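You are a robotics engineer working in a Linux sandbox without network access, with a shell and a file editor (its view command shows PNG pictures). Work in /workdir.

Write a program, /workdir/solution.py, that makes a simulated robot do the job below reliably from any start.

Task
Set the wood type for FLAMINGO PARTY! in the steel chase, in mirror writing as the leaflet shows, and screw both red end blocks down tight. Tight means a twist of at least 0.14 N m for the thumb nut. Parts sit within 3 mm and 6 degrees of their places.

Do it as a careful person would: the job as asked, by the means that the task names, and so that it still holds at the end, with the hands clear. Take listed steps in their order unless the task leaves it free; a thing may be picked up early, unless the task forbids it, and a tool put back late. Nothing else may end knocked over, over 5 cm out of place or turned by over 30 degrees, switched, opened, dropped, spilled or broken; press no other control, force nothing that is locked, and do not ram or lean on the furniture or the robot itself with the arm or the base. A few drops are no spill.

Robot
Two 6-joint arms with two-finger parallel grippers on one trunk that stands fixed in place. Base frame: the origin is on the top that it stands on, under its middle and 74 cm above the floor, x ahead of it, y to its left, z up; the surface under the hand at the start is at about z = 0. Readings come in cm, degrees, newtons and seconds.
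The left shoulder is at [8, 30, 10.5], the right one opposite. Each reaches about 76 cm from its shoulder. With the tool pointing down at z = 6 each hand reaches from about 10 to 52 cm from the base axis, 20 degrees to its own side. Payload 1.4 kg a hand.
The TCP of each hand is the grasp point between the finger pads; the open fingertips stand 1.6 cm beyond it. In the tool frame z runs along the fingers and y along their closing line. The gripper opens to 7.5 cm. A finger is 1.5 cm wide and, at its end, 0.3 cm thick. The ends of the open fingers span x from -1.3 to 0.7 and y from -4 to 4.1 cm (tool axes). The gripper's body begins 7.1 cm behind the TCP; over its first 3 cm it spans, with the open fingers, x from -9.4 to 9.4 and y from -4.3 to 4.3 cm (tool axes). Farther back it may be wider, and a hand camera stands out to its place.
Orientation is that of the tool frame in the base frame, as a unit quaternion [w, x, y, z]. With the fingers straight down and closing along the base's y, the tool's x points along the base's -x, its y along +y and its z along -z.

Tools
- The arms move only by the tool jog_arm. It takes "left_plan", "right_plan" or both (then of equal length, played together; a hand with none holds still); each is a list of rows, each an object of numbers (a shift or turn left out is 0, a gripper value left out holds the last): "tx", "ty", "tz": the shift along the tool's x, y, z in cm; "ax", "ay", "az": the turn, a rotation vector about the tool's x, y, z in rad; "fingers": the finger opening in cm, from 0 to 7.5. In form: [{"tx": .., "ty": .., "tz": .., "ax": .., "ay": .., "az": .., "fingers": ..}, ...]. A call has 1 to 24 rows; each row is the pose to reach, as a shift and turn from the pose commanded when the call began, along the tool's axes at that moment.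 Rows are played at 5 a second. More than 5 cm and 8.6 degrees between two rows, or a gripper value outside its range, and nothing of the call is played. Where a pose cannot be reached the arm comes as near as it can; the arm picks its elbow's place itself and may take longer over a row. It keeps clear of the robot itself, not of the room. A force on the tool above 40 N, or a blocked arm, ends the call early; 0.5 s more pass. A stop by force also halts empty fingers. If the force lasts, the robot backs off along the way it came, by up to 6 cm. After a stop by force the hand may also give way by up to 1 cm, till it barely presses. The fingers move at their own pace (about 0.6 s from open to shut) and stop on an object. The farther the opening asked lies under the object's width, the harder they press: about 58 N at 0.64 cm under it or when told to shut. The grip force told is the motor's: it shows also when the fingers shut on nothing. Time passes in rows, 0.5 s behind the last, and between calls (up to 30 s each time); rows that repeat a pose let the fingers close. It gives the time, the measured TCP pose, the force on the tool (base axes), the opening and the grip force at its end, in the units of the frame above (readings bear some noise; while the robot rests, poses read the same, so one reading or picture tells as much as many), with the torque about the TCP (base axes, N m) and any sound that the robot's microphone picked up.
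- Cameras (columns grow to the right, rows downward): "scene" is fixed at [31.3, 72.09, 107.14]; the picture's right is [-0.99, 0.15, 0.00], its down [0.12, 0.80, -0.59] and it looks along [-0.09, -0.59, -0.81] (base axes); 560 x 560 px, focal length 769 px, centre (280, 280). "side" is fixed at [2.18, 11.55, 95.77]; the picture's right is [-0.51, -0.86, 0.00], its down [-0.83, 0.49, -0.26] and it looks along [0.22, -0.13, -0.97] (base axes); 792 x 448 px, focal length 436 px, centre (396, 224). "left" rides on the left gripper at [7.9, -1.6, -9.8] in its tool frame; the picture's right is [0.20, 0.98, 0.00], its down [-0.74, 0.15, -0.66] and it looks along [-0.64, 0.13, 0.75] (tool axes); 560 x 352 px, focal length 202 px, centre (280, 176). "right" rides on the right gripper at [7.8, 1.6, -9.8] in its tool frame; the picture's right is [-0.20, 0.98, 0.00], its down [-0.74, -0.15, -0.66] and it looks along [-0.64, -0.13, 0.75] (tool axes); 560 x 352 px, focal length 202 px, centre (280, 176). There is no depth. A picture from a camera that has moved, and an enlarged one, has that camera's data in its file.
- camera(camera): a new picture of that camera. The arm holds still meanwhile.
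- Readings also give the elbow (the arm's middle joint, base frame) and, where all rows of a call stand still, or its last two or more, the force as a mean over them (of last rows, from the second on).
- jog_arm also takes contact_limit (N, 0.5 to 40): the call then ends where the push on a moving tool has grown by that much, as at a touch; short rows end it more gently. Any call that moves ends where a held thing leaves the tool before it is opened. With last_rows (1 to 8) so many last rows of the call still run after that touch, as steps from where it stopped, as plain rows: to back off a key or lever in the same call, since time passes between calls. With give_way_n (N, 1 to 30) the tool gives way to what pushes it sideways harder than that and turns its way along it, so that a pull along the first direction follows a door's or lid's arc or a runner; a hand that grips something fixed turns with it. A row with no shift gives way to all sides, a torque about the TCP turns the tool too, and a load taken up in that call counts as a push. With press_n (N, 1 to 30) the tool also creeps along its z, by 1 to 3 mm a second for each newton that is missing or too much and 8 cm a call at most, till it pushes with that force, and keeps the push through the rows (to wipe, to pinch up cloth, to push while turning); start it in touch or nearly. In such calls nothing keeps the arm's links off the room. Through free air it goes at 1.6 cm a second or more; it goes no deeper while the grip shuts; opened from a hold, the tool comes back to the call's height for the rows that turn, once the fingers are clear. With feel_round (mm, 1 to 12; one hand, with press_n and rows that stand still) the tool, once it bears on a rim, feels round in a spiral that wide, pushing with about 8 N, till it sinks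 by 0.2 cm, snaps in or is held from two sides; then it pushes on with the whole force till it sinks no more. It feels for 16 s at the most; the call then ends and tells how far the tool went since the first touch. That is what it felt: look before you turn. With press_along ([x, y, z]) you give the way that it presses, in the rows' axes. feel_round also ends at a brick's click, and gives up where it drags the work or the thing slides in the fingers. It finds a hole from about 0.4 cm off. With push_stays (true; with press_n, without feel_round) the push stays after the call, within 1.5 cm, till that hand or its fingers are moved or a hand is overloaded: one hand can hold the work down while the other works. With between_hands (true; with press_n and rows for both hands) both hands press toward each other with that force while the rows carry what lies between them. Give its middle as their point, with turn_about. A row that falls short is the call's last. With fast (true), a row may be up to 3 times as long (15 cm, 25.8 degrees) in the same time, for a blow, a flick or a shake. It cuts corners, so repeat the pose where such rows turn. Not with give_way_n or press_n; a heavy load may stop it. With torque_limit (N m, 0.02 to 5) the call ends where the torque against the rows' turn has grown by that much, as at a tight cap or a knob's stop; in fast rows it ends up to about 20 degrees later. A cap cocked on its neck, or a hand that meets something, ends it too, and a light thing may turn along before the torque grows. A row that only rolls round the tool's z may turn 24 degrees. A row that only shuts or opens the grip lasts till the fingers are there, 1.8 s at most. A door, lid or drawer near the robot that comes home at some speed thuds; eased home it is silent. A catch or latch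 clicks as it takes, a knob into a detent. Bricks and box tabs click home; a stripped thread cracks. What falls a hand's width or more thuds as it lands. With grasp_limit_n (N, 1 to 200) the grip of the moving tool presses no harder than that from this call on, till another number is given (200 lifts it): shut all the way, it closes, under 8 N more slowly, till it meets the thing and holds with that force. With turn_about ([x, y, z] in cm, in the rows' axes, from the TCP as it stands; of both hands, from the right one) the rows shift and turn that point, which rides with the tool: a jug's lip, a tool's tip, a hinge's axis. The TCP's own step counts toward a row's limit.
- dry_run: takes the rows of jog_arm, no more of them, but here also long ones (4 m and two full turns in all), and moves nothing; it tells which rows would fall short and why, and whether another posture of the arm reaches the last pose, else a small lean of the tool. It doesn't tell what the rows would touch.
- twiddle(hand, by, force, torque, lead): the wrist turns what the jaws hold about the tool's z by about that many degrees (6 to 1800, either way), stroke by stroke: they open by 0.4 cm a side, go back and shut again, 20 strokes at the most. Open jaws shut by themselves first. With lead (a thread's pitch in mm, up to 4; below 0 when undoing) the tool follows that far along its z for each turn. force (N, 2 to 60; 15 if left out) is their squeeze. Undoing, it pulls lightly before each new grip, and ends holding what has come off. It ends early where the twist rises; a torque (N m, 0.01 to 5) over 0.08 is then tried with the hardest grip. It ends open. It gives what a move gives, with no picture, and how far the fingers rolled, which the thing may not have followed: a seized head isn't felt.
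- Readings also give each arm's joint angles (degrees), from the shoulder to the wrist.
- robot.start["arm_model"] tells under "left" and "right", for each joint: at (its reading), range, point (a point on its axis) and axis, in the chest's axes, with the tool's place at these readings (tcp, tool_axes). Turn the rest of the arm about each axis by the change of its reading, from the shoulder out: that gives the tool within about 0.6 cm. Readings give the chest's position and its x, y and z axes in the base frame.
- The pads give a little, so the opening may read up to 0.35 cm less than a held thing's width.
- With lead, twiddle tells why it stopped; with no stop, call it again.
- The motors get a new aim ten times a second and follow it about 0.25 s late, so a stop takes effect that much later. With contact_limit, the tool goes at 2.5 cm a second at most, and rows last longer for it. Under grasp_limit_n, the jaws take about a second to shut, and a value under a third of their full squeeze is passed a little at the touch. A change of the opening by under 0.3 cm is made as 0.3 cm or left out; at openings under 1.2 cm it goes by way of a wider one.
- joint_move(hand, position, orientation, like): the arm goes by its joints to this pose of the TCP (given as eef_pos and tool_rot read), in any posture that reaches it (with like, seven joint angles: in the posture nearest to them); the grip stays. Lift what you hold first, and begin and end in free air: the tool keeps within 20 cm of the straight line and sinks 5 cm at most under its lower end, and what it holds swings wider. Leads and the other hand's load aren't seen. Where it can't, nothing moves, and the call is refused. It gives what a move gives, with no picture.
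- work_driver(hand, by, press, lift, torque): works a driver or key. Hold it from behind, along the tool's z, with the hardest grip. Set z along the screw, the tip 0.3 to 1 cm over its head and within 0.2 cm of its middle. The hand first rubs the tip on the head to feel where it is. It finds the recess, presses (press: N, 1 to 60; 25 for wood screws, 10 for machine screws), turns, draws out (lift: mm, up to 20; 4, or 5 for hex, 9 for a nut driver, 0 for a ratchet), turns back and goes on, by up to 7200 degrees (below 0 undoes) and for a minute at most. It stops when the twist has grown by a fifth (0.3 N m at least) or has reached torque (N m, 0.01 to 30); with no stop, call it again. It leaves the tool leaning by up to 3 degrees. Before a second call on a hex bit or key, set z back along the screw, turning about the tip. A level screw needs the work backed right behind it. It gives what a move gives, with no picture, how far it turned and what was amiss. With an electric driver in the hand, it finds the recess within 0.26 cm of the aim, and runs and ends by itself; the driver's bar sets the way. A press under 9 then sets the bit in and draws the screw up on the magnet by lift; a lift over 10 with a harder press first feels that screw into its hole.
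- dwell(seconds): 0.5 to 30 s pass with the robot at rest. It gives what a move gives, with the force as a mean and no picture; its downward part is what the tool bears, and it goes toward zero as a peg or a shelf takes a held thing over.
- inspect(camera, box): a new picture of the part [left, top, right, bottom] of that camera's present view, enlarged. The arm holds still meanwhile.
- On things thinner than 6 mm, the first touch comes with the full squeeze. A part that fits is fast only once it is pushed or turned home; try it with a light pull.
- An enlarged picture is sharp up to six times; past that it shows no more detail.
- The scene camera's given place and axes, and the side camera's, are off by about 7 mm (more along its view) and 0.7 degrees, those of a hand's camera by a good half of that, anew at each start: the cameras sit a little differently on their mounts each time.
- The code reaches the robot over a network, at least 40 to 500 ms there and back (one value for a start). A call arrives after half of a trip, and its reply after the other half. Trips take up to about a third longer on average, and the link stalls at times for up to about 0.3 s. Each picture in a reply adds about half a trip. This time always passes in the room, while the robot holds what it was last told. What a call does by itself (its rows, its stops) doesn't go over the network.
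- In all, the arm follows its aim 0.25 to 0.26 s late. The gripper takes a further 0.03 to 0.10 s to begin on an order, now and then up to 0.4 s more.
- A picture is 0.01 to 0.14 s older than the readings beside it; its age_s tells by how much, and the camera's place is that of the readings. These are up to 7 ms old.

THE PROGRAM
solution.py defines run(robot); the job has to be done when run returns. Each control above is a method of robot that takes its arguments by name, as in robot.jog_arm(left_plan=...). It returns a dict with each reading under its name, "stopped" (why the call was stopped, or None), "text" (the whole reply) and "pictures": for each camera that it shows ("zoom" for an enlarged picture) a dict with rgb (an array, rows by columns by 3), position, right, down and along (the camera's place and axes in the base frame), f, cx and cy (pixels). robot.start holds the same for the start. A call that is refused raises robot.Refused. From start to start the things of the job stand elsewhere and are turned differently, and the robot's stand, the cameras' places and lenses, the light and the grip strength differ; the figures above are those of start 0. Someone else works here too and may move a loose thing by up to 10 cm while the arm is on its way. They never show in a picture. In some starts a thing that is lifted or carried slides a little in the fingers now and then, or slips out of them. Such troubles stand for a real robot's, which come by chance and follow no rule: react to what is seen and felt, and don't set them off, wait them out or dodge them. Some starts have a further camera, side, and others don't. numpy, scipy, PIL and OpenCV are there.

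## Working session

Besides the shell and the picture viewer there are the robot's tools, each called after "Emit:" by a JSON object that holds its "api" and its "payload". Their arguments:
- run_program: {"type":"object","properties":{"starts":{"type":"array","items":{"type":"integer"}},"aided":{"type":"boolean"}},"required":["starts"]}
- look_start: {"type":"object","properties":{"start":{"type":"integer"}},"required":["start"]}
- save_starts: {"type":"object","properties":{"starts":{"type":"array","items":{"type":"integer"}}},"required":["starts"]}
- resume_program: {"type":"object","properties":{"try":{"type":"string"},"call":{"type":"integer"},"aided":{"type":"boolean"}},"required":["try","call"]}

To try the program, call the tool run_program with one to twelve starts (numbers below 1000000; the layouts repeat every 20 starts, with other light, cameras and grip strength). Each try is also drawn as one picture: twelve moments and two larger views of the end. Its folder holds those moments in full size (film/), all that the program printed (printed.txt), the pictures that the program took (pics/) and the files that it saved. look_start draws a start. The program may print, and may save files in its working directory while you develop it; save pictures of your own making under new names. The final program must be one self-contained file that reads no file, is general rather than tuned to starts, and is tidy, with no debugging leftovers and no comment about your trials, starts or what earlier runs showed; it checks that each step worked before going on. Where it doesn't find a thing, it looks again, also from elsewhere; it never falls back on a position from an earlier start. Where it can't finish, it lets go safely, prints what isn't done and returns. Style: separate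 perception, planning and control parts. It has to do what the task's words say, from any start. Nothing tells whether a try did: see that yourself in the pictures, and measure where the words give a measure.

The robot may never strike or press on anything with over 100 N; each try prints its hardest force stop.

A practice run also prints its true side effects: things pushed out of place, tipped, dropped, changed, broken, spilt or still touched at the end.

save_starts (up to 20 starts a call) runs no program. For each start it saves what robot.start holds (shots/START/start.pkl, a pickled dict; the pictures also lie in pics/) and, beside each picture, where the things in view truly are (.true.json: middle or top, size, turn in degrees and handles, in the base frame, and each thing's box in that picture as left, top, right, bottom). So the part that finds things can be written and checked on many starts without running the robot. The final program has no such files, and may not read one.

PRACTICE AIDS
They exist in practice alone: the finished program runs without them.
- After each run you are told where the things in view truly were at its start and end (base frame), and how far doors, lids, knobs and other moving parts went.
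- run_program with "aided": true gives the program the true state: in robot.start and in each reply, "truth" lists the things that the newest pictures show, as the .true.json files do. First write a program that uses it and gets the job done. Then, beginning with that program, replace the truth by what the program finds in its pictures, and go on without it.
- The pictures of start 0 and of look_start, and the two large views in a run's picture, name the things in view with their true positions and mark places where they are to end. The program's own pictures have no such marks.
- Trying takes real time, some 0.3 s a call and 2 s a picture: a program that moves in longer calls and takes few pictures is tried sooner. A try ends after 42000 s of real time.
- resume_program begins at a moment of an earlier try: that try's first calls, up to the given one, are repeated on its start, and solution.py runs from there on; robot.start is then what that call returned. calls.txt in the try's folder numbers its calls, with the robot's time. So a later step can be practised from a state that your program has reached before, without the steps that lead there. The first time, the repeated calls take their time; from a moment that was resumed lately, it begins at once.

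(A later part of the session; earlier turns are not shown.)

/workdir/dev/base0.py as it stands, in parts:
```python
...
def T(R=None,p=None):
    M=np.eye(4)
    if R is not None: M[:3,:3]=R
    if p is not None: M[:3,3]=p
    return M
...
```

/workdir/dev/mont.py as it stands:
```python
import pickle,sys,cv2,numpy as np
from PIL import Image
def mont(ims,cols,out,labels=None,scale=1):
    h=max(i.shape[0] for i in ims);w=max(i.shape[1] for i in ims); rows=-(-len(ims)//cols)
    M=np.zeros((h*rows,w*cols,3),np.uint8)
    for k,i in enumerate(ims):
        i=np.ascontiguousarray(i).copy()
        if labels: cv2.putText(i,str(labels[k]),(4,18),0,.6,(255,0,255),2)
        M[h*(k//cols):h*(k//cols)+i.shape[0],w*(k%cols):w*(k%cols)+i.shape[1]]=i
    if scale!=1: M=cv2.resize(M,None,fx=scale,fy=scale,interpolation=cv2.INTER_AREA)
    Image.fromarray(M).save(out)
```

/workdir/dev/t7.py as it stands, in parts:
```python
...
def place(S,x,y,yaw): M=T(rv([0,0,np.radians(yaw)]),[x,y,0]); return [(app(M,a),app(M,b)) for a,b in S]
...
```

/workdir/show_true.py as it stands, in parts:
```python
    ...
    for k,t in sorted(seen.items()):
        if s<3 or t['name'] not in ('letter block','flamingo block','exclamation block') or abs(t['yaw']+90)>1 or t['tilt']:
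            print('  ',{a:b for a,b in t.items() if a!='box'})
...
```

View /workdir/pics/m1.png

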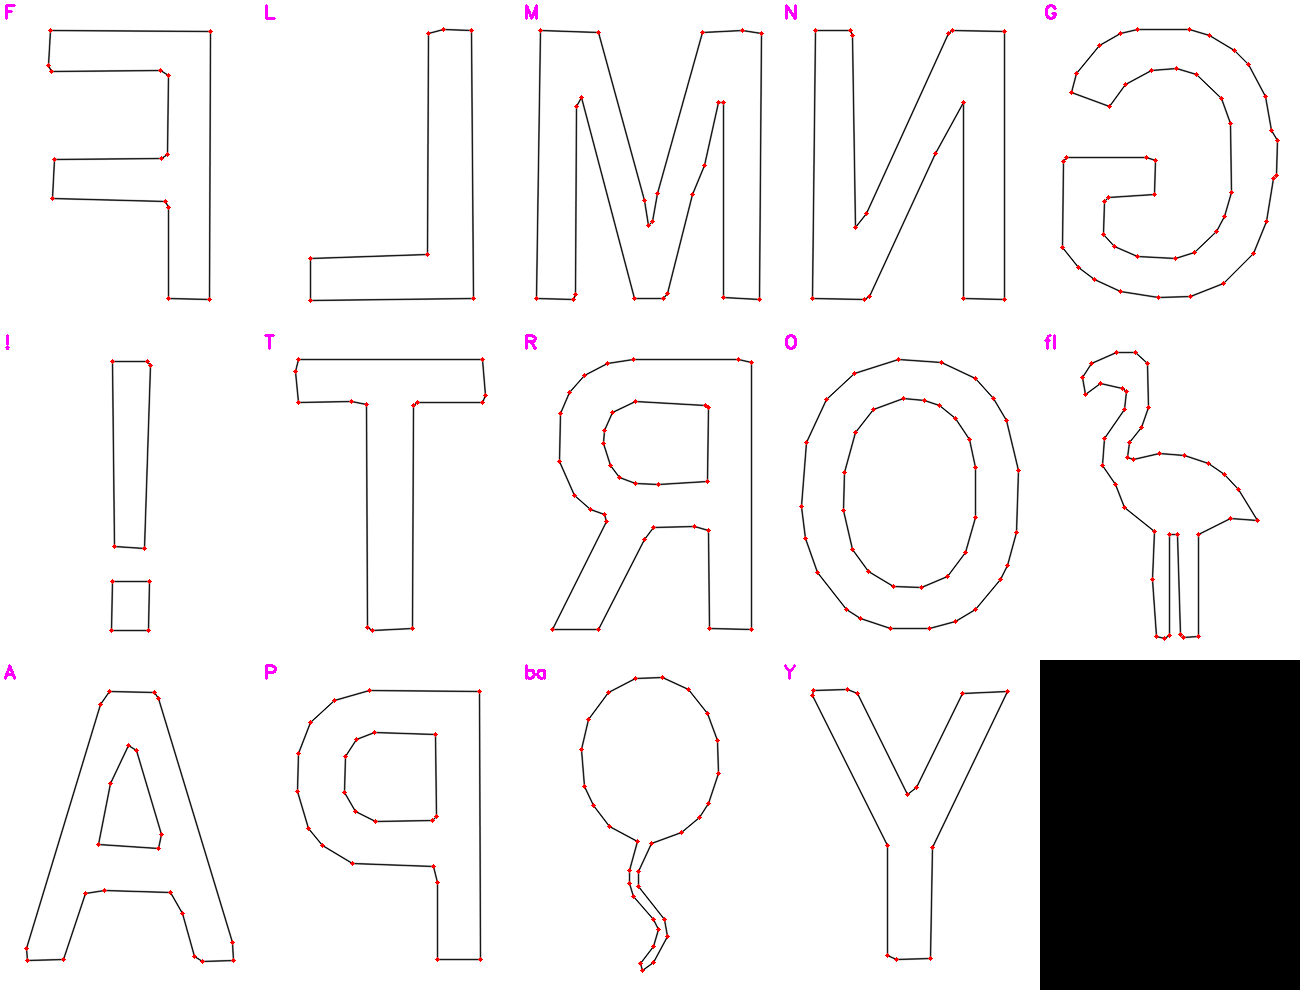

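```bash
mkdir -p /workdir/dev/src; cd /workdir/dev/src; cat > p0.py <<'E'
"""Sets FLAMINGO PARTY! in mirror writing in the steel chase and locks both rows up.

Lengths are in cm, angles in degrees unless a name says otherwise, and a pose is a 4x4 matrix.
The world frame is that of the cutting mat (origin in the middle of its top, axes as the robot's),
because the mat's grid tells each camera exactly where it is.

Parts of this file: geometry, the things of the job, perception, arm models, planning, control
and the job itself.
"""
from dataclasses import dataclass
from functools import cached_property

import cv2
import numpy as np
from scipy.spatial.transform import Rotation

# ======================================================================================
# Geometry
# ======================================================================================

X, Y, Z = np.eye(3)


def frame(rotation=None, position=(0, 0, 0)):
    pose = np.eye(4)
    if rotation is not None:
        pose[:3, :3] = rotation
    pose[:3, 3] = position
    return pose


def shift(x=0.0, y=0.0, z=0.0):
    return frame(position=(x, y, z))


def exp6(step):
    """The pose for a shift (cm) followed in the list by a rotation vector (rad)."""
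    return frame(Rotation.from_rotvec(step[3:]).as_matrix(), step[:3])


def log6(pose):
    return np.r_[pose[:3, 3], Rotation.from_matrix(pose[:3, :3]).as_rotvec()]


def turn(axis, degrees, about=(0, 0, 0)):
    rotation = Rotation.from_rotvec(np.radians(degrees) * np.asarray(axis, float)).as_matrix()
    return frame(rotation, about - rotation @ about)


def flat(x, y, z=0.0, yaw=0.0):
    return shift(x, y, z) @ turn(Z, yaw)


def inv(pose):
    return frame(pose[:3, :3].T, -pose[:3, :3].T @ pose[:3, 3])


def apply(pose, points):
    return np.asarray(points, float) @ pose[:3, :3].T + pose[:3, 3]


def skew(v):
    return np.array([[0, -v[2], v[1]], [v[2], 0, -v[0]], [-v[1], v[0], 0]])


def adjoint(pose):
    rotation = pose[:3, :3]
    return np.block([[rotation, skew(pose[:3, 3]) @ rotation], [np.zeros((3, 3)), rotation]])


def yaw_of(pose):
    return np.degrees(np.arctan2(pose[1, 0] - pose[0, 1], pose[0, 0] + pose[1, 1]))


def tilt_of(pose):
    return np.degrees(np.arccos(np.clip(pose[2, 2], -1, 1)))


def angle_between(a, b):
    return np.degrees(np.linalg.norm(log6(inv(a) @ b)[3:]))


def distance(a, b):
    return np.linalg.norm(a[:3, 3] - b[:3, 3])


def wrap(degrees):
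    return (degrees + 180) % 360 - 180


def unit(v):
    return v / np.maximum(np.linalg.norm(v, axis=-1, keepdims=True), 1e-9)


def ramp(value, zero, one):
    return np.clip((value - zero) / (one - zero), 0, 1)


def spread(cm, degrees):
    """Six standard deviations of a pose; each argument is one number or three."""
    return np.r_[np.broadcast_to(cm, 3), np.radians(np.broadcast_to(degrees, 3))]


# ======================================================================================
# The things of the job
# ======================================================================================

MAT_HALF = np.array([15.0, 33.0])
MAT_THICKNESS = 0.6
GRID_PITCH = 2
WORK_AREA = np.array([[-27.0, -52.0], [16.8, 37.0]])   # mat and table, short of leaflet and tray

CHASE_HALF = np.array([5.0, 10.37])
CHASE_TOP = 1.27
CHASE_FLOOR = 0.5
ROW_X = (2.7, -2.7)
ROW_START = -9.41
STUD_Y, STUD_TOP = 8.31, 2.28

TYPE_LENGTH, TYPE_BODY, TYPE_HEIGHT = 2.6, 2.0, 2.29
END_PLATE, END_HEIGHT, END_FRONT, END_STEP, END_BACK = 0.9, 1.9, -3.4, -2.1, 1.1
NUT_RADIUS, NUT_HEIGHT = 0.98, 1.02
NUT_PITCH_MM = 1.0

# The rows as the leaflet shows them from above, the far one first, each from its closed end on.
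ROWS = (('F', 'L', 'A', 'M', 'I', 'N', 'G', 'O'),
        ('flamingo', 'P', 'A', 'R', 'T', 'Y', '!', 'balloon'))

# Width of each block, and the outlines of its raised face in 0.1 mm (x: up the letter, y: left).
TYPE_FACES = {
    'F': (1.58, '104,-62 104,62 72,62 72,-30 5,-30 5,59 -27,59 -27,-30 -104,-30 -104,-62'),
    'L': (1.60, '104,-63 104,-30 -71,-30 -71,62 -104,62 -104,-63'),
    'A': (2.00, '104,20 -104,81 -104,50 -51,34 -51,-34 -104,-50 -104,-81 104,-20'
                ' | 68,0 -18,-24 -18,24'),
    'M': (2.07, '104,86 -104,86 -104,56 60,56 -104,12 -104,-12 60,-56 -104,-56 -104,-86 104,-86'
                ' 104,-41 -50,0 104,41'),
    'I': (1.21, '104,17 -104,17 -104,-17 104,-17'),
    'N': (1.81, '104,74 -104,74 -104,33 55,-42 -104,-42 -104,-74 104,-74 104,-32 -55,43 104,43'),
    'G': (1.99, '104,25 92,54 70,72 56,76 45,46 62,34 73,14 70,-20 51,-40 32,-46 -21,-47 -51,-36'
                ' -67,-19 -72,-4 -71,25 -56,51 -25,51 -25,11 6,11 6,82 -64,83 -88,58 -97,38'
                ' -102,9 -101,-16 -91,-41 -68,-64 -44,-74 -10,-80 20,-80 53,-74 77,-60 99,-30'
                ' 104,-10'),
    'O': (2.02, '104,12 94,43 74,65 40,79 0,84 -40,79 -74,65 -94,43 -104,12 -104,-12 -94,-43'
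                ' -74,-65 -40,-79 0,-84 40,-79 74,-65 94,-43 104,-12'
                ' | 73,10 63,30 44,44 16,51 -16,51 -44,44 -63,30 -73,10 -73,-10 -63,-30 -44,-44'
                ' -16,-51 16,-51 44,-44 63,-30 73,-10'),
    'P': (1.73, '96,43 79,61 55,70 26,71 -3,63 -16,52 -29,29 -30,-36 -104,-36 -104,-69 104,-69'
                ' 104,16 | 66,26 71,12 71,-36 4,-36 3,11 11,26 25,35 53,34'),
    'R': (1.90, '92,50 79,62 63,69 26,69 0,58 -11,46 -17,33 -104,76 -104,40 -25,-1 -25,-45'
                ' -104,-45 -104,-78 104,-78 104,13 101,33'
                ' | 64,29 72,11 71,-45 9,-45 9,11 14,24 23,31 45,36'),
    'T': (1.79, '104,72 71,72 71,17 -104,17 -104,-17 71,-17 71,-72 104,-72'),
    'Y': (1.89, '104,77 -16,17 -104,17 -104,-17 -16,-17 104,-77 104,-42 20,0 104,42'),
    '!': (1.21, '-66,15 -104,15 -104,-15 -66,-15 | 104,15 -40,12 -40,-12 104,-15'),
    'flamingo': (2.05, '109,41 101,60 90,67 77,65 86,54 81,35 66,35 44,50 23,52 8,42 -9,35 -28,12'
                       ' -109,12 -109,1 -31,1 -31,-7 -109,-9 -109,-22 -31,-22 -18,-46 -19,-67'
                       ' 4,-53 16,-42 30,-11 32,8 28,32 40,31 52,22 67,16 101,17 109,26'),
    'balloon': (1.66, '114,-9 113,11 102,32 81,47 58,53 30,50 15,44 -1,31 -13,9 -35,16 -55,13'
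                      ' -77,-5 -94,-3 -106,7 -112,6 -106,-3 -86,-14 -73,-11 -47,9 -36,9 -14,-1'
                      ' -6,-24 6,-38 16,-45 40,-53 65,-52 86,-44 104,-29'),
}
SAME_UPSIDE_DOWN = ('I', 'N', 'O')


@dataclass(eq=False)
class Prism:
    outlines: list
    bottom: float
    top: float
    is_mark: bool = False   # a raised face or a hole, as against the body

    def ring(self, outline, z):
        return np.c_[outline, np.full(len(outline), z)]


@dataclass(eq=False)
class Shape:
    """A kind of part. Its frame lies in its underside, with x across the row."""
    name: str
    body: str               # colour classes
    mark: str
    prisms: list

    @cached_property
    def corners(self):
        return np.vstack([p.ring(o, z) for p in self.prisms for o in p.outlines
                          for z in (p.bottom, p.top)])

    @cached_property
    def low(self):
        return self.corners.min(0)

    @cached_property
    def high(self):
        return self.corners.max(0)

    @property
    def middle(self):
        return (self.low + self.high) / 2

    @property
    def radius(self):
        return np.linalg.norm(self.high - self.low) / 2

    @property
    def width(self):
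        return self.high[1] - self.low[1]

    @cached_property
    def edges(self):
        """Points along all edges, and the edges' directions there."""
        lines = []
        for prism in self.prisms:
            for outline in prism.outlines:
                for z in {prism.bottom, prism.top}:
                    ring = prism.ring(outline, z)
                    lines += zip(ring, np.roll(ring, 1, 0))
                if len(outline) == 4 and not prism.is_mark:
                    lines += zip(prism.ring(outline, prism.bottom), prism.ring(outline, prism.top))
        return along_lines(lines, 0.12)


def along_lines(lines, step):
    points, directions = [], []
    for a, b in lines:
        count = max(1, round(np.linalg.norm(b - a) / step))
        points.append(a + np.outer((np.arange(count) + 0.5) / count, b - a))
        directions.append(np.tile(unit(b - a), (count, 1)))
    return np.vstack(points), np.vstack(directions)


def rectangle(half_x, y0, y1):
    return np.array([[-half_x, y0], [half_x, y0], [half_x, y1], [-half_x, y1]])


def circle(radius, corners=32):
    angles = np.arange(corners) * 2 * np.pi / corners
    return radius * np.c_[np.cos(angles), np.sin(angles)]


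def type_block(name, width, face):
    outlines = [np.array([pair.split(',') for pair in text.split()], float) / 100
                for text in face.split('|')]
    return Shape(name, 'wood', 'ink', [
        Prism([rectangle(TYPE_LENGTH / 2, -width / 2, width / 2)], 0, TYPE_BODY),
        Prism(outlines, TYPE_BODY, TYPE_HEIGHT, is_mark=True)])


TYPE = {name: type_block(name, *face) for name, face in TYPE_FACES.items()}
END_BLOCK = Shape('end block', 'red', 'hole', [
    Prism([rectangle(TYPE_LENGTH / 2, END_STEP, END_BACK)], 0, END_PLATE),
    Prism([circle(0.35, 20)], END_PLATE, END_PLATE, is_mark=True),
    Prism([rectangle(TYPE_LENGTH / 2, END_FRONT, END_STEP)], 0, END_HEIGHT)])
NUT = Shape('thumb nut', 'brass', 'hole', [
    Prism([circle(NUT_RADIUS)], 0, NUT_HEIGHT),
    Prism([circle(0.33, 20)], NUT_HEIGHT, NUT_HEIGHT, is_mark=True)])
SHAPES_BY_COLOUR = {'wood': list(TYPE.values()), 'red': [END_BLOCK], 'brass': [NUT]}


@dataclass(eq=False)
class Part:
    shape: Shape
    pose: np.ndarray
    quality: float = 1.0    # how well the picture bore it out, up to 1
    evidence: float = 0.0   # area of the picture that it explains (cm2)

    @property
    def centre(self):
        return apply(self.pose, self.shape.middle)


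E
cat > p1.py <<'E'
# ======================================================================================
# Perception: pictures and colours
# ======================================================================================

MAT_COLOUR = np.array([47.0, 78.0, 64.5], np.float32)   # every camera is balanced to see this


def sample(image, pixels):
    grid = pixels.reshape(len(pixels), -1, 2).astype(np.float32)
    values = cv2.remap(image, grid[..., 0], grid[..., 1], cv2.INTER_LINEAR)
    return values.reshape(pixels.shape[:-1] + image.shape[2:])


def told_pose(picture):
    """Where the robot believes the camera to be, in its base frame."""
    axes = np.array([picture['right'], picture['down'], picture['along']], float).T
    left, _, right = np.linalg.svd(axes)
    return frame(left @ right, picture['position'])


class View:
    """A picture with its camera's place in the world and its colour balance."""

    def __init__(self, rgb, focal, centre, pose, gain):
        self.rgb, self.focal, self.centre = rgb, focal, np.asarray(centre, float)
        self.pose, self.gain = pose, gain
        self.size = np.array(rgb.shape[1::-1])

    @classmethod
    def of(cls, picture, pose, gain=1.0):
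        return cls(np.asarray(picture['rgb'], np.float32), picture['f'],
                   (picture['cx'] - 0.5, picture['cy'] - 0.5), pose, gain)

    def depth(self, points):
        return (np.asarray(points, float) - self.pose[:3, 3]) @ self.pose[:3, 2]

    def project(self, points):
        local = (np.asarray(points, float) - self.pose[:3, 3]) @ self.pose[:3, :3]
        return local[..., :2] / np.maximum(local[..., 2:], 1e-3) * self.focal + self.centre

    def rays(self, pixels):
        slopes = (np.asarray(pixels, float) - self.centre) / self.focal
        return slopes @ self.pose[:3, :2].T + self.pose[:3, 2]

    def on_plane(self, pixels, z):
        rays = self.rays(pixels)
        return self.pose[:3, 3] + rays * (z - self.pose[2, 3]) / np.minimum(rays[..., 2:], -1e-3)

    def scale(self, point):
        """Pixels per cm at that point."""
        return self.focal / max(self.depth(point), 1e-3)

    def inside(self, pixels, margin=0.0):
        return ((pixels >= margin) & (pixels <= self.size - 1 - margin)).all(-1)

    def shows(self, point, radius=0.0):
        return self.depth(point) > 3 and self.inside(self.project(point), radius * self.scale(point))

    def window(self, point, radius, pixels_per_cm):
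        """The surroundings of a point as a small square picture."""
        zoom = pixels_per_cm / self.scale(point)
        half = round(radius * pixels_per_cm)
        offset = half - zoom * self.project(point)
        smooth = cv2.GaussianBlur(self.rgb, (0, 0), 0.35 / min(zoom, 1))
        rgb = cv2.warpAffine(smooth, np.c_[zoom * np.eye(2), offset], (2 * half + 1,) * 2,
                             borderValue=(MAT_COLOUR / self.gain).tolist())
        return View(rgb, self.focal * zoom, self.centre * zoom + offset, self.pose, self.gain)

    def from_above(self, image, z, low, high, step):
        """An image of this view laid out on a level plane, indexed by x and y."""
        x, y = np.meshgrid(*(np.arange(a, b, step) for a, b in zip(low, high)), indexing='ij')
        return sample(image, self.project(np.dstack([x, y, np.full_like(x, z)])))

    def pull(self, pose, points, normals):
        """How far points of a thing move along these picture normals for a step of its pose."""
        to_camera = inv(self.pose) @ pose
        local = apply(to_camera, points)
        slant = (normals * local[:, :2]).sum(1) / local[:, 2]
        linear = (np.c_[normals, -slant] * self.focal / local[:, 2:]) @ to_camera[:3, :3]
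        return np.c_[linear, np.cross(points, linear)]

    def across(self, points, directions):
        """Pixels of world points on edges, and the edges' normals in the picture."""
        pixels = self.project(points)
        tangents = unit(self.project(points + 0.01 * directions) - pixels)
        return pixels, tangents[:, ::-1] * (-1, 1)

    @cached_property
    def smooth(self):
        return cv2.GaussianBlur(self.rgb * np.float32(self.gain), (0, 0), 0.7)

    @cached_property
    def colours(self):
        """For each colour class, how much each pixel looks like it (0 to 1)."""
        r, g, b = np.moveaxis(self.smooth + 4, 2, 0)
        redness, warmth, light = np.log(r / g), np.log(g / b), (r + g + b) / 3
        red = ramp(redness, 0.42, 0.58)
        brass = ramp(warmth, 0.62, 0.8) * (1 - red)
        green = ramp(redness, -0.16, -0.28) * (1 - brass)
        warm = ramp(warmth, 0.12, 0.22)
        grey = (1 - green) * (1 - red) * (1 - warm)
        return {'red': red, 'brass': brass, 'green': green,
                'wood': warm * ramp(redness, -0.16, -0.03) * (1 - red) * (1 - brass),
                'ink': grey * ramp(light, 135, 100),
                'steel': grey * ramp(light, 75, 110),
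                'hole': ramp(r, 130, 90)}


def mat_mask(rgb):
    r, g, b = np.moveaxis(cv2.GaussianBlur(rgb, (0, 0), 0.8), 2, 0)
    return ((g - r) / (g + r + 10) > 0.11) & (g > 0.95 * b)


def colour_gain(view):
    """The gains that give the mat its known colour; None where too little of it shows."""
    mask = mat_mask(view.rgb)
    return MAT_COLOUR / np.median(view.rgb[mask], 0) if mask.mean() > 0.04 else None


def peak_offset(before, top, after):
    return np.clip(0.5 * (before - after) / np.minimum(before - 2 * top + after, -1e-6), -1, 1)


def robust_weights(misses, sigma):
    return 1 / sigma ** 2 / (1 + (misses / sigma / 2) ** 2) ** 2


# ======================================================================================
# Perception: where a camera is, by the mat's border and grid
# ======================================================================================

def grid_pieces():
    xs, ys = (np.arange(1 - half, half, GRID_PITCH) for half in MAT_HALF)
    pieces = [((x, y + 1, 0), Y) for x in xs for y in ys[:-1]]
    pieces += [((x + 1, y, 0), X) for x in xs[:-1] for y in ys]
    return (np.array(column, float) for column in zip(*pieces))


def outline_points(half, z, step):
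    """Points around a level rectangle; the picture normals of these point outwards."""
    corners = np.c_[rectangle(half[0], -half[1], half[1]), np.full(4, z)]
    return along_lines(zip(corners, np.roll(corners, -1, 0)), step)


GRID_POINTS, GRID_DIRECTIONS = grid_pieces()
BORDER_POINTS, BORDER_DIRECTIONS = outline_points(MAT_HALF, 0, 1.0)


class CameraLocator:
    """Moves a view's pose until the mat's border and grid lie where the picture shows them."""

    def __init__(self, view, covariance):
        self.view, self.guess = view, view.pose
        self.prior = np.linalg.inv(covariance)      # of a step in the camera's own frame
        self.information = self.prior
        self.green = mat_mask(view.rgb).astype(np.float32)
        self.clear = cv2.erode(self.green, np.ones((5, 5)))
        grey = np.log(view.rgb @ np.float32([0.4, 0.4, 0.2]) + 10) * self.clear
        fine, coarse = (cv2.GaussianBlur(grey, (0, 0), sigma)
                        / np.maximum(cv2.GaussianBlur(self.clear, (0, 0), sigma), 1e-3)
                        for sigma in (0.7, 2.2))
        self.ridges = np.clip((fine - coarse) * 100, -6, 6)

    def locate(self):
        """True if the view's pose is now borne out by the picture."""
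        view = self.view
        if self.green.mean() < 0.04:
            return False
        if np.linalg.inv(self.prior)[3:, 3:].trace() < np.radians(1.0) ** 2:
            if self.follow_grid((4, 3, 2, 1.5))[1]:
                return True
            view.pose = self.guess
        for reach in (40, 20, 8, 5):
            points, normals, targets = self.border(reach)
            self.solve(points, normals, targets, 0.15, reach / 6)
        rough, scatter = view.pose, np.linalg.cholesky(np.linalg.inv(self.information))
        best = (-1, False, self.guess, self.prior)
        steps = np.random.default_rng(0).normal(size=(30, 6)) @ scatter.T
        for step in [np.zeros(6), *steps]:
            view.pose = rough @ exp6(step)
            score, good = self.follow_grid((8, 6, 4, 3, 2, 1.5))
            if score > best[0]:
                best = (score, good, view.pose, self.information)
            if good and len(self.border(2)[0]) >= 0.8 * len(points):
                break
        _, good, pose, self.information = best
        view.pose = pose if good else self.guess
        return good

    def follow_grid(self, reaches):
        for reach in reaches:
            points, normals, targets, strength, tried = self.grid(reach)
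            misses = self.solve(points, normals, targets, strength ** 2 / 4, 0.14 * reach ** 1.4)
        fitting = np.abs(misses) < 0.5
        score = strength[fitting].sum() + len(self.border(2)[0])
        return score, fitting.sum() > max(25, 0.6 * tried)

    def grid(self, reach):
        view = self.view
        seen = (view.depth(GRID_POINTS) > 4) & view.inside(view.project(GRID_POINTS))
        points, directions = GRID_POINTS[seen], GRID_DIRECTIONS[seen]
        if not len(points):
            return points, np.zeros((0, 2)), np.zeros(0), np.zeros(0), 0
        pixels, normals = view.across(points, directions)
        beside = view.project(points + 0.1 * np.cross(directions, Z)) - pixels
        pitch = np.abs((beside * normals).sum(1)) * GRID_PITCH / 0.1
        offsets = np.arange(-np.ceil(reach) - 1, np.ceil(reach) + 1.01, 0.5)
        line = view.project(points[:, None] + np.linspace(-0.85, 0.85, 14)[:, None] * directions[:, None])
        probes = line[:, :, None] + normals[:, None, None] * offsets[:, None]
        clear = sample(self.clear, probes) > 0.99
        counts = clear.sum(1)
        profile = (sample(self.ridges, probes) * clear).sum(1) / np.maximum(counts, 1)
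        allowed = (counts >= 8) & (np.abs(offsets) <= np.minimum(reach, 0.45 * pitch)[:, None])
        allowed &= (pitch > 6)[:, None]
        rows = np.arange(len(points))
        at = np.argmax(np.where(allowed, profile, -9), 1).clip(1, len(offsets) - 2)
        before, top, after = (profile[rows, at + k] for k in (-1, 0, 1))
        found = allowed[rows, at] & (top >= np.maximum(before, after)) & (top > 0)
        found &= np.minimum(counts[rows, at - 1], counts[rows, at + 1]) >= 8
        targets = (pixels * normals).sum(1) + offsets[at] + 0.5 * peak_offset(before, top, after)
        return (points[found], normals[found], targets[found], np.minimum(top[found], 2),
                allowed.any(1).sum())

    def border(self, reach):
        view = self.view
        seen = (view.depth(BORDER_POINTS) > 3) & view.inside(view.project(BORDER_POINTS), -reach)
        points = BORDER_POINTS[seen]
        if not len(points):
            return points, np.zeros((0, 2)), np.zeros(0)
        pixels, normals = view.across(points, BORDER_DIRECTIONS[seen])
        offsets = np.arange(-reach - 5, reach + 6.0)
        probes = pixels[:, None] + normals[:, None] * offsets[:, None]
        green, bright = sample(self.green, probes) > 0.5, sample(view.rgb, probes).min(2) > 70
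        ends = green[:, :-6] & green[:, 2:-4] & ~green[:, 3:-3] & ~green[:, 6:] & bright[:, 6:]
        outermost = ends.shape[1] - 1 - np.argmax(ends[:, ::-1], 1)
        targets = (pixels * normals).sum(1) + offsets[outermost + 2]
        found = ends.any(1)
        return points[found], normals[found], targets[found]

    def solve(self, points, normals, targets, weights, sigma):
        view = self.view
        for _ in range(3):
            misses = targets - (view.project(points) * normals).sum(1)
            pull = -view.pull(np.eye(4), points, normals) @ adjoint(view.pose)
            weighted = pull.T * weights * robust_weights(misses, sigma)
            self.information = weighted @ pull + self.prior
            gradient = weighted @ misses + self.prior @ log6(inv(view.pose) @ self.guess)
            view.pose = view.pose @ exp6(np.linalg.solve(self.information, gradient))
        return misses


def find_rectangle(view, image, z, half, low, high, yaws):
    """The pose of the level rectangle that covers most of an image's positive values."""
    step = 0.4
    plan = view.from_above(image, z, low, high, step)
    reach = round(np.linalg.norm(half) / step) + 1
    plan = cv2.copyMakeBorder(plan, *[reach] * 4, cv2.BORDER_CONSTANT, value=0)
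    best = (-np.inf, None)
    for yaw in yaws:
        corners = apply(turn(Z, yaw), np.c_[rectangle(half[0], -half[1], half[1]), np.zeros(4)])
        stencil = np.zeros((2 * reach + 1,) * 2, np.float32)
        cv2.fillConvexPoly(stencil, np.int32(16 * (corners[:, 1::-1] / step + reach)), 1, shift=4)
        _, score, _, (j, i) = cv2.minMaxLoc(cv2.matchTemplate(plan, stencil, cv2.TM_CCORR))
        if score > best[0]:
            best = (score, flat(low[0] + i * step, low[1] + j * step, 0, yaw))
    return best[1], best[0] * step ** 2 / (4 * half.prod())


def find_mat(view):
    """The mat's pose in the frame in which a distant camera's pose is given, or None."""
    green = mat_mask(view.rgb)
    evidence = np.where(green, 1, -0.3).astype(np.float32)
    rough, cover = find_rectangle(view, evidence, MAT_THICKNESS, MAT_HALF, (0, -50), (70, 50),
                                  range(-20, 21, 2))
    if cover < 0.1:
        return None
    mat, told = shift(z=MAT_THICKNESS) @ rough, view.pose
    view.pose = inv(mat) @ told
    to_camera = adjoint(inv(view.pose))
    covariance = to_camera @ np.diag(spread((2, 2, 0.01), (0.01, 0.01, 2)) ** 2) @ to_camera.T
    CameraLocator(view, covariance + np.diag(spread(0.8, 0.7) ** 2)).locate()
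    aim = view.pose[:3, 3] + view.pose[:3, 2] * 0
    seen_at = View(view.rgb, view.focal, view.centre, told, 1).on_plane(
        view.project([[0, 0, 0], [0, 10, 0]]), MAT_THICKNESS)
    along = seen_at[1] - seen_at[0]
    return flat(*seen_at[0], np.degrees(np.arctan2(-along[0], along[1])))


# ======================================================================================
# Perception: the chase, the parts and the fingertips
# ======================================================================================

CHASE_POINTS, CHASE_DIRECTIONS = outline_points(CHASE_HALF, CHASE_TOP, 0.25)
BODY, MARK = 1, 2
GOOD_FIT = 0.72


def find_edges(view, pixels, normals, sides, reach):
    """Where the colour changes as expected along each normal, as offsets from the pixels.

    sides lists for each point and colour class +1 where the class should lie behind the edge,
    -1 where it should lie ahead of it and 0 where it doesn't matter.
    """
    offsets = np.arange(-reach - 3, reach + 3.01, 0.5)
    probes = pixels[:, None] + normals[:, None] * offsets[:, None]
    likeness = sum(sample(view.colours[name], probes) * sign[:, None] for name, sign in sides.items())
    change = (likeness[:, :-12] + likeness[:, 2:-10] - likeness[:, 10:-2] - likeness[:, 12:]) / 2
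    rgb = sample(view.smooth, probes)
    slope = np.linalg.norm(rgb[:, 2:] - rgb[:, :-2], axis=2)
    offsets = offsets[6:-6]
    merit = np.clip(change, 0, 1) * np.sqrt(slope[:, 5:-5]) * np.exp(-(offsets / reach) ** 2 / 2)
    rows, at = np.arange(len(pixels)), np.argmax(merit, 1)
    found = change[rows, at] > 0.3
    at = at + np.argmax([slope[rows, at + 5 + k] for k in range(-2, 3)], 0) - 2
    fine = peak_offset(*(slope[rows, at + 5 + k] for k in (-1, 0, 1)))
    return 0.5 * (at + fine) - reach, found & view.inside(pixels, 3)


def improve_pose(view, pose, points, normals, targets, sigma, guess, freedom):
    """Gauss-Newton steps that bring edge points onto their targets, held back by a guess."""
    prior = np.diag(1 / freedom ** 2)
    for _ in range(3):
        misses = targets - (view.project(apply(pose, points)) * normals).sum(1)
        pull = view.pull(pose, points, normals)
        weighted = pull.T * robust_weights(misses, sigma) / 8   # neighbouring points err alike
        pose = pose @ exp6(np.linalg.solve(weighted @ pull + prior,
                                           weighted @ misses + prior @ log6(inv(pose) @ guess)))
    return pose, misses


def fit_chase(view, guess, slack=0.6):
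    """The chase's pose by the outer edges of its top, or None where they don't fit."""
    pose, freedom = guess, spread((slack, slack, 1e-3), (1e-2, 1e-2, 3 * slack))
    first = max(3, np.ceil(slack * view.scale(guess[:3, 3])))
    for reach in (first, max(3, first // 2), 2, 2):
        pixels, normals = view.across(apply(pose, CHASE_POINTS), CHASE_DIRECTIONS @ pose[:3, :3].T)
        sides = {'steel': np.ones(len(pixels)) / 2, 'green': -np.ones(len(pixels)) / 2}
        offsets, found = find_edges(view, pixels, normals, sides, reach)
        targets = (pixels * normals).sum(1) + offsets
        pose, misses = improve_pose(view, pose, CHASE_POINTS[found], normals[found], targets[found],
                                    reach / 6, guess, freedom)
    lengthwise = np.abs(CHASE_DIRECTIONS[found][np.abs(misses) < 0.7, 1]) > 0.5
    return pose if lengthwise.sum() >= 25 and (~lengthwise).sum() >= 10 else None


def find_chase(view):
    steel = view.colours['steel'] - view.colours['green']
    rough, cover = find_rectangle(view, steel, CHASE_TOP, CHASE_HALF, -MAT_HALF, MAT_HALF,
                                  range(-40, 41, 2))
    return fit_chase(view, rough, 1.0) if cover > 0.3 else None


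def draw(view, shape, pose):
    """The picture that a part would give: 0, BODY or MARK for each pixel."""
    image = np.zeros(view.size[::-1], np.uint8)
    from_below = apply(inv(pose), view.pose[:3, 3])[2] < shape.high[2]
    for prism in sorted(shape.prisms, key=lambda p: from_below and not p.is_mark):
        ends = [[16 * view.project(apply(pose, prism.ring(outline, z))) for outline in prism.outlines]
                for z in (prism.bottom, prism.top)]
        if not prism.is_mark:
            hull = cv2.convexHull(np.int32(np.vstack(ends[0] + ends[1]).clip(-1e6, 1e6)))
            cv2.fillConvexPoly(image, hull, BODY, shift=4)
            continue
        layers = min(2 + int(np.linalg.norm(ends[0][0][0] - ends[1][0][0]) / 24), 20)
        for share in np.linspace(0, 1, layers):
            cv2.fillPoly(image, [np.int32((a + share * (b - a)).clip(-1e6, 1e6))
                                 for a, b in zip(*ends)], MARK, shift=4)
    return image


def judge(view, shape, pose):
    """The part at that pose, with how well the picture agrees."""
    drawn = draw(view, shape, pose)
    core = cv2.erode(drawn, np.ones((3, 3))) == cv2.dilate(drawn, np.ones((3, 3)))
    votes = np.concatenate([2 * view.colours[name][core & (drawn == label)] - 1
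                            for name, label in ((shape.body, BODY), (shape.mark, MARK))])
    if len(votes) < 20:
        return Part(shape, pose, 0.0, 0.0)
    area = np.count_nonzero(drawn) / view.scale(apply(pose, shape.middle)) ** 2
    return Part(shape, pose, votes.mean(), votes.mean() * area)


def fit_part(view, shape, guess, freedom, slack=0.3):
    """Moves a part from a guess till its edges lie on those in the picture."""
    pose, (all_points, directions) = guess, shape.edges
    first = max(3, np.ceil(slack * view.scale(apply(guess, shape.middle))))
    for reach in (first, max(3, first // 1.5), max(3, first // 3), 3, 2):
        drawn = draw(view, shape, pose)
        pixels, normals = view.across(apply(pose, all_points), directions @ pose[:3, :3].T)
        behind, ahead = (drawn[tuple(np.int32((pixels + k * normals + 0.5).clip(0, view.size - 1)).T[::-1])]
                         for k in (-1.6, 1.6))
        visible = behind != ahead
        if visible.sum() < 12:
            break
        points, pixels, normals = all_points[visible], pixels[visible], normals[visible]
        sides = {name: 1.0 * (behind[visible] == label) - (ahead[visible] == label)
                 for name, label in ((shape.body, BODY), (shape.mark, MARK))}
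        offsets, found = find_edges(view, pixels, normals, sides, reach)
        targets = (pixels * normals).sum(1) + offsets
        pose, _ = improve_pose(view, pose, points[found], normals[found], targets[found],
                               reach / 4, guess, freedom)
    return judge(view, shape, pose)


def shortlist(view, point, candidates, slack, count):
    """The best of many (shape, pose) guesses near a point, each slid to its best place."""
    scale = 11
    radius = max(shape.radius for shape, _ in candidates)
    window = view.window(point, radius + 0.4 + slack, scale)
    margin = round(slack * scale)
    first = candidates[0][0]
    votes = np.dstack([2 * window.colours[first.body] - 1, 2 * window.colours[first.mark] - 1])
    ranked = []
    for shape, pose in candidates:
        drawn = draw(window, shape, pose)[margin:-margin, margin:-margin]
        stencil = np.float32(np.dstack([drawn == BODY, drawn == MARK]))
        _, score, _, at = cv2.minMaxLoc(cv2.matchTemplate(votes, stencil, cv2.TM_CCORR))
        ranked.append((score, shape, pose, np.array(at) - margin))
    ranked.sort(key=lambda entry: -entry[0])
    chosen = []
    for _, shape, pose, slide in ranked:
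        if not any(shape is s and angle_between(pose, p) < 20 for s, p in chosen):
            middle = apply(pose, shape.middle)
            moved = window.on_plane(window.project(middle) + slide, middle[2])
            chosen.append((shape, shift(*(moved - middle)) @ pose))
        if len(chosen) == count:
            break
    return chosen


def off_mat_by(point):
    """How far a point lies outside the mat (negative inside), and the outward direction."""
    excess = np.abs(point[:2]) - MAT_HALF
    axis = np.argmax(excess)
    return excess[axis], np.eye(3)[axis] * np.sign(point[axis])


def resting(shape, point, attitude):
    """The pose and freedom of a part that rests at a point, on the mat, the table or both."""
    corners = apply(attitude, shape.corners - shape.middle) + (point[0], point[1], 0)
    outside = (np.abs(corners[:, :2]) - MAT_HALF).max(1)
    floors = np.where(outside > 0, -MAT_THICKNESS, 0)
    pose = shift(point[0], point[1], (floors - corners[:, 2]).max()) @ attitude @ shift(*-shape.middle)
    level = np.abs(attitude[2, :3]).max() > 0.9999
    upward = np.abs(attitude[2, :3]) > 0.7
    if level and (outside.min() > 0.2 or off_mat_by(point)[0] < -0.5):
        return pose, spread(np.where(upward, 0.02, 1), np.where(upward, 20, 0.3))
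    return pose, spread(np.where(upward, 0.2, 1), np.where(upward, 20, 10))


def settle(view, shape, pose):
    """Fits a loose part, given that it rests on something."""
    attitude = frame(pose[:3, :3])
    guess, freedom = resting(shape, apply(pose, shape.middle), attitude)
    return fit_part(view, shape, guess, freedom)


def recognise(view, colour, point):
    """The loose part of that colour near a point, by trying every kind in every direction."""
    excess, outward = off_mat_by(point)
    tilts = (0, 20) if -0.8 < excess < 2 else (0,)
    candidates = []
    for shape in SHAPES_BY_COLOUR[colour]:
        for tilt in tilts:
            for yaw in range(0, 1 if shape is NUT else 360, 15):
                attitude = turn(np.cross(Z, outward), tilt) @ turn(Z, yaw)
                candidates.append((shape, resting(shape, point, attitude)[0]))
    return max((settle(view, *entry) for entry in shortlist(view, point, candidates, 1.2, 6)),
               key=lambda part: part.evidence * part.quality)


def spots(view, colour, known):
    """Places in the work area where a colour shows that the known parts don't explain."""
    image = view.colours[colour].copy()
    if colour == 'wood':
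        image += view.colours['ink'] * ramp(cv2.blur(image, (7, 7)), 0.15, 0.4)
    for part in known:
        if view.shows(part.centre, -part.shape.radius):
            image[cv2.dilate(draw(view, part.shape, part.pose), np.ones((3, 3))) > 0] = 0
    step, height = 0.25, 0.7 if colour == 'brass' else 1.2
    plan = view.from_above(image, height, WORK_AREA[0] - 2, WORK_AREA[1] + 2, step)
    plan = cv2.GaussianBlur(plan, (0, 0), 0.8 / step)
    peaks = np.argwhere((plan == cv2.dilate(plan, np.ones((9, 9)))) & (plan > 0.27))
    points = np.c_[WORK_AREA[0] - 2 + step * peaks, np.full(len(peaks), height)]
    within = ((points[:, :2] > WORK_AREA[0]) & (points[:, :2] < WORK_AREA[1])).all(1)
    return points[within][np.argsort(-plan[tuple(peaks[within].T)])]


def find_fingertip(view, expected):
    """The pixel of a fingertip's outermost corner, which points to the top of the picture."""
    scale = view.focal / 13
    dark = cv2.morphologyEx(np.uint8(view.colours['ink'] > 0.5), cv2.MORPH_OPEN, np.ones((3, 3)))
    _, pieces = cv2.connectedComponents(dark)
    rows, columns = np.indices(dark.shape)
    near = np.hypot(columns - expected[0], rows - expected[1]) < 1.8 * scale
    fingers = np.intersect1d(pieces[near], pieces[-1])
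    finger = near & np.isin(pieces, fingers[fingers > 0])
    if not finger.any():
        return None
    top = rows[finger].min()
    slices = [columns[finger & (rows == round(top + cm * scale))] for cm in (0.12, 0.4)]
    if not (0.12 < len(slices[0]) / scale < 0.55 and 0.3 < len(slices[1]) / scale < 0.95):
        return None
    return np.array([slices[0].mean(), top - 0.5])


E
cd ..; cat > lib.py <<'E'
import glob,os,pickle,time,json,sys
_d=os.path.dirname(os.path.abspath(__file__))
for _f in sorted(glob.glob(_d+'/src/p*.py')): exec(compile(open(_f).read(),_f,'exec'))
from mont import mont
np.set_printoptions(precision=2,suppress=True,linewidth=200)
def overlay(v,parts,chase=None):
    im=np.clip(v.rgb,0,255).astype(np.uint8).copy()
    for p in parts:
        d=draw(v,p.shape,p.pose); e=(cv2.dilate(d,np.ones((2,2)))!=d); im[e]=(0,255,255)
    if chase is not None:
        for u in v.project(apply(chase,CHASE_POINTS)).clip(-9e3,9e3): cv2.circle(im,(int(u[0]+.5),int(u[1]+.5)),1,(255,0,255),-1)
    return im
def show(p): return f'{p.shape.name} q{p.quality:.2f} e{p.evidence:.1f} {p.pose[:3,3]} yaw {yaw_of(p.pose):.1f} tilt {tilt_of(p.pose):.1f}'
E
cat > t13.py <<'E'
from lib import *
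V=pickle.load(open('views.pkl','rb'))
ims=[];lab=[]
for i,tag,p,C in V:
    if tag=='full':
        full=View.of(p,C); g=colour_gain(full); full.gain=g; ch=find_chase(full)
        print(i,'chase',None if ch is None else (ch[:3,3].round(3),round(yaw_of(ch),2)),{c:len(spots(full,c,[])) for c in SHAPES_BY_COLOUR}); continue
    v=View.of(p,C,g); parts=[]
    for c in SHAPES_BY_COLOUR:
        for s in spots(v,c,[]):
            if not v.shows(s,1.0): continue
            t=time.time(); P=recognise(v,c,s); parts.append(P); print('   ',tag,show(P),round(time.time()-t,2))
    if parts: ims.append(overlay(v,parts)); lab.append(tag)
mont(ims[:24],4,'../pics/m1.png',lab,.7)
E
python t13.py
```

```text
18 chase None {'wood': 7, 'red': 1, 'brass': 0}
    F N q0.86 e7.0 [ -2.49 -27.72  -0.01] yaw -179.5 tilt 0.2 0.61
    F M q0.96 e7.3 [ -2.49 -22.11  -0.01] yaw 0.0 tilt 0.1 0.52
    L L q0.97 e6.1 [ -2.49 -16.5   -0.01] yaw -0.0 tilt 0.3 0.51
    M M q0.96 e7.4 [ -2.49 -22.11  -0.01] yaw 0.0 tilt 0.2 0.55
    N N q0.84 e6.9 [ -2.49 -27.72  -0.02] yaw -179.6 tilt 0.2 0.69
    G G q0.87 e6.8 [  5.44 -21.99  -0.01] yaw 117.9 tilt 0.0 0.87
    ! ! q0.96 e4.6 [  4.52 -16.5   -0.01] yaw 0.7 tilt 0.1 0.89
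26 chase (array([-5. ,  0.2, -0. ]), np.float64(0.07)) {'wood': 9, 'red': 2, 'brass': 1}
    F F q0.94 e6.0 [ -9.49 -22.1   -0.01] yaw -0.2 tilt 0.4 0.9
    T T q0.97 e6.4 [ -9.49 -16.48  -0.01] yaw 0.3 tilt 0.3 0.89
30 chase (array([-5.01,  0.19, -0.  ]), np.float64(0.02)) {'wood': 10, 'red': 2, 'brass': 2}
    chaseR L q0.92 e8.0 [ -2.49 -16.53  -0.  ] yaw 0.3 tilt 0.1 0.82
35 chase (array([-5.01,  0.17, -0.  ]), np.float64(0.01)) {'wood': 9, 'red': 1, 'brass': 1}
41 chase (array([-5.04,  0.17, -0.  ]), np.float64(-0.22)) {'wood': 8, 'red': 2, 'brass': 1}
48 chase None {'wood': 5, 'red': 2, 'brass': 1}
    R R q0.93 e7.6 [-2.49 16.48 -0.  ] yaw 0.3 tilt 0.1 0.53
    O O q0.98 e6.9 [-2.48 22.09 -0.01] yaw 179.5 tilt 0.3 0.54
    fl flamingo q0.93 e7.9 [-2.48 27.7  -0.01] yaw -0.2 tilt 0.1 0.53
    A A q0.92 e6.3 [ 4.53 22.08 -0.01] yaw -0.1 tilt 0.2 0.53
55 chase (array([-5.  ,  0.21,  0.  ]), np.float64(0.08)) {'wood': 10, 'red': 2, 'brass': 1}
    P P q0.93 e7.1 [-9.5  16.47 -0.  ] yaw 0.4 tilt 0.3 0.55
    ba balloon q1.00 e5.8 [-9.5  22.09 -0.01] yaw -0.1 tilt 0.2 0.52
    Y Y q0.93 e7.6 [-9.5  27.71 -0.01] yaw -0.2 tilt 0.2 0.53
60 chase None {'wood': 4, 'red': 2, 'brass': 2}
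    end end block q0.92 e12.5 [ 5.99 10.98 -0.01] yaw -0.1 tilt 0.2 0.12
    end2 end block q0.88 e14.6 [ 5.99  2.98 -0.02] yaw 0.1 tilt 0.2 0.11
    nut thumb nut q0.51 e1.9 [10.39  9.98 -0.  ] yaw -4.4 tilt 0.1 0.02
65 chase (array([-5.  ,  0.22,  0.  ]), np.float64(0.02)) {'wood': 8, 'red': 2, 'brass': 1}
    end end block q0.96 e12.0 [ 5.99 10.97  0.01] yaw -0.1 tilt 0.1 0.11
    end thumb nut q0.20 e0.8 [10.4   9.98 -0.  ] yaw 1.4 tilt 0.0 0.01
    end2 end block q0.99 e11.4 [6.   2.95 0.01] yaw -0.2 tilt 0.2 0.11
    nut thumb nut q0.15 e0.6 [10.4   9.98  0.  ] yaw 0.5 tilt 0.0 0.02
70 chase (array([-5.  ,  0.21,  0.  ]), np.float64(-0.02)) {'wood': 11, 'red': 2, 'brass': 1}
75 chase (array([-5.03,  0.14, -0.  ]), np.float64(0.14)) {'wood': 8, 'red': 1, 'brass': 1}
80 chase (array([-5.  ,  0.19,  0.  ]), np.float64(0.04)) {'wood': 11, 'red': 2, 'brass': 1}
    chaseL R q0.82 e7.2 [-2.48 16.51  0.  ] yaw -0.2 tilt 0.1 0.52
```

View /workdir/pics/m1.png

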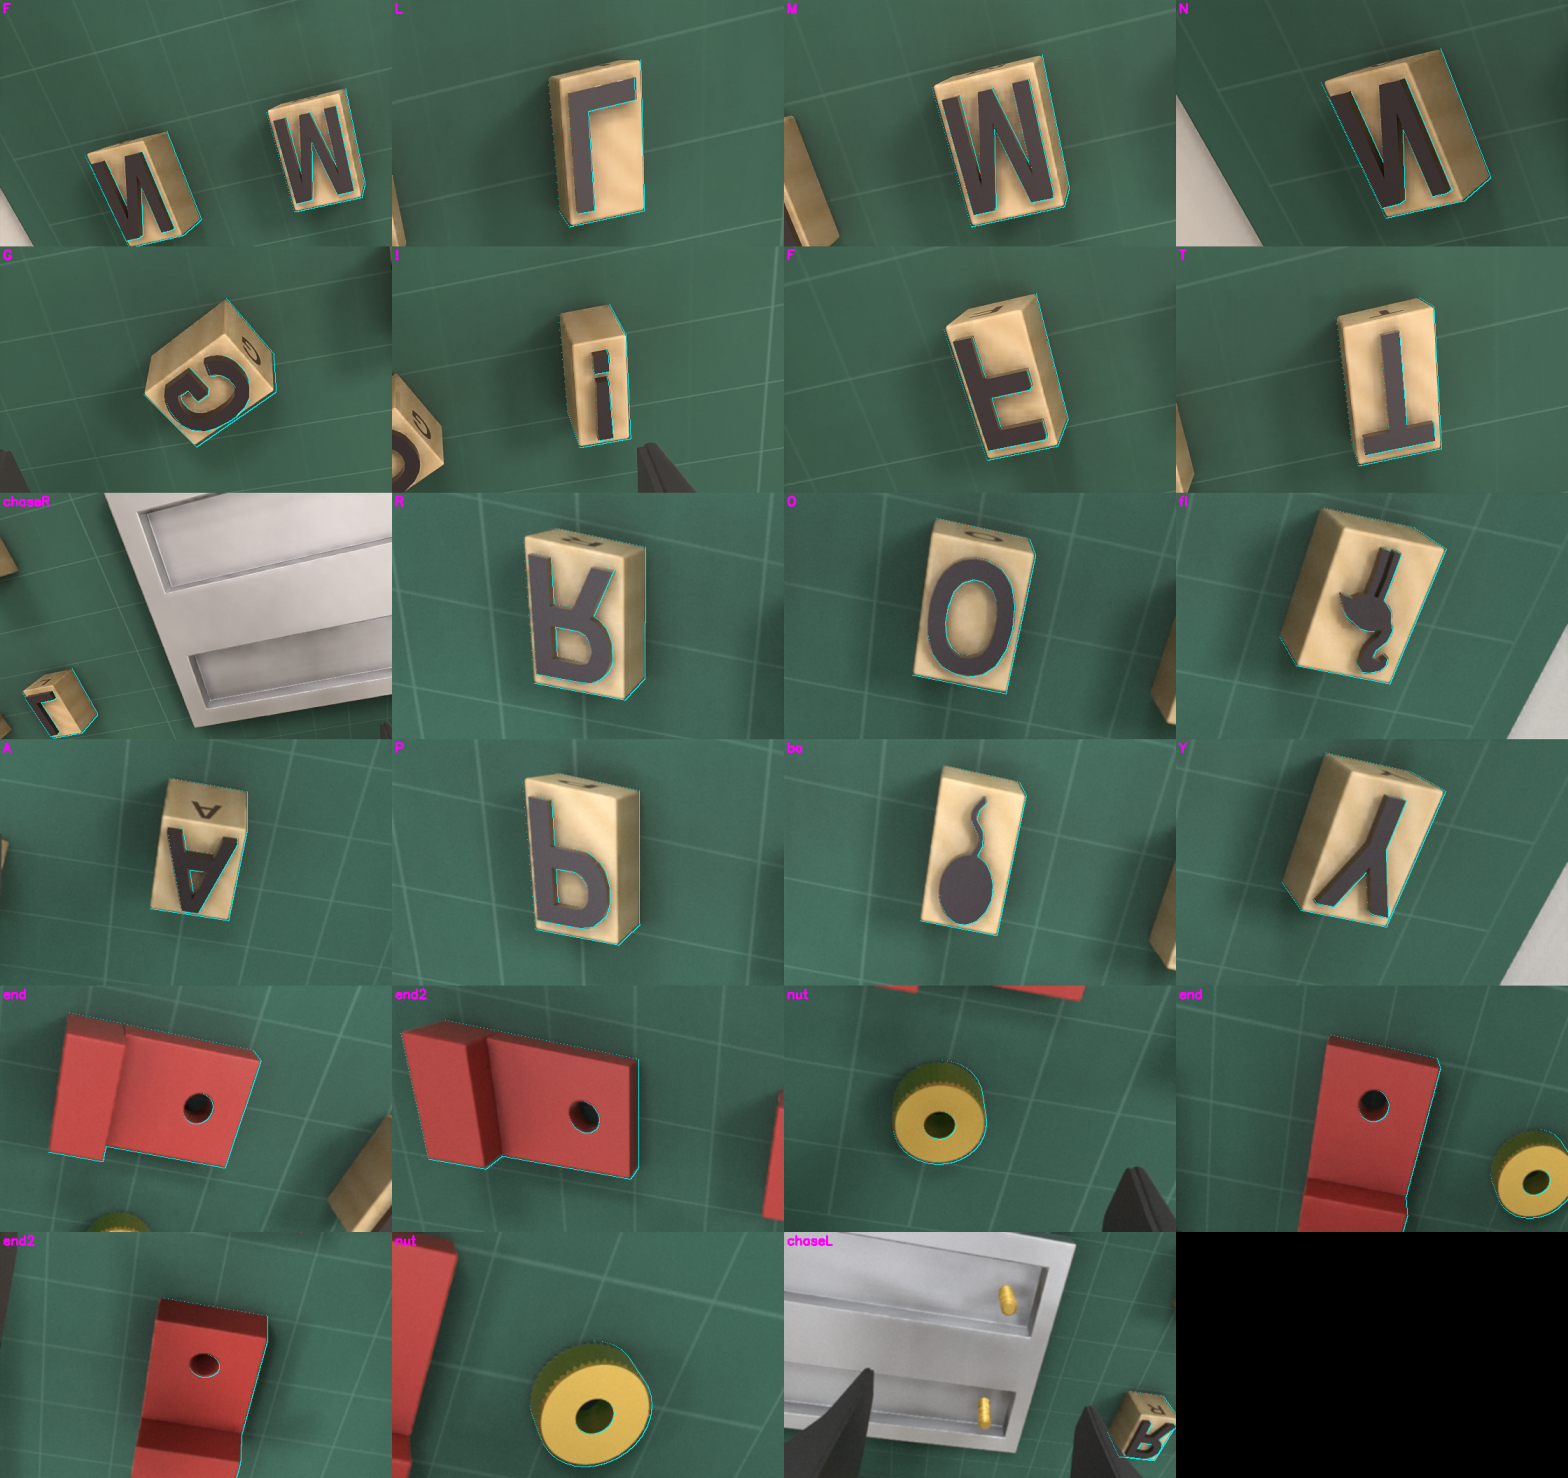

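```bash
cd /workdir/dev; cat > t14.py <<'E'
from lib import *
V={v[0]:v for v in pickle.load(open('views.pkl','rb'))}
ims=[]
for i,j in ((22,18),(68,65),(63,60),(42,41)):
    g=colour_gain(View.of(V[j][2],V[j][3])); v=View.of(V[i][2],V[i][3],g); c=v.colours
    ims+= [np.uint8(v.smooth.clip(0,255)), np.uint8(255*np.dstack([c['wood'],c['green'],c['ink']])), np.uint8(255*np.dstack([c['red']+c['brass'],c['brass'],c['steel']]).clip(0,1))]
    print(g)
mont(ims,3,'../pics/m2.png',None,.7)
E
python t14.py
```

```text
[0.73 0.82 0.83]
[0.69 0.74 0.71]
[0.72 0.77 0.74]
[0.84 0.91 0.92]
```

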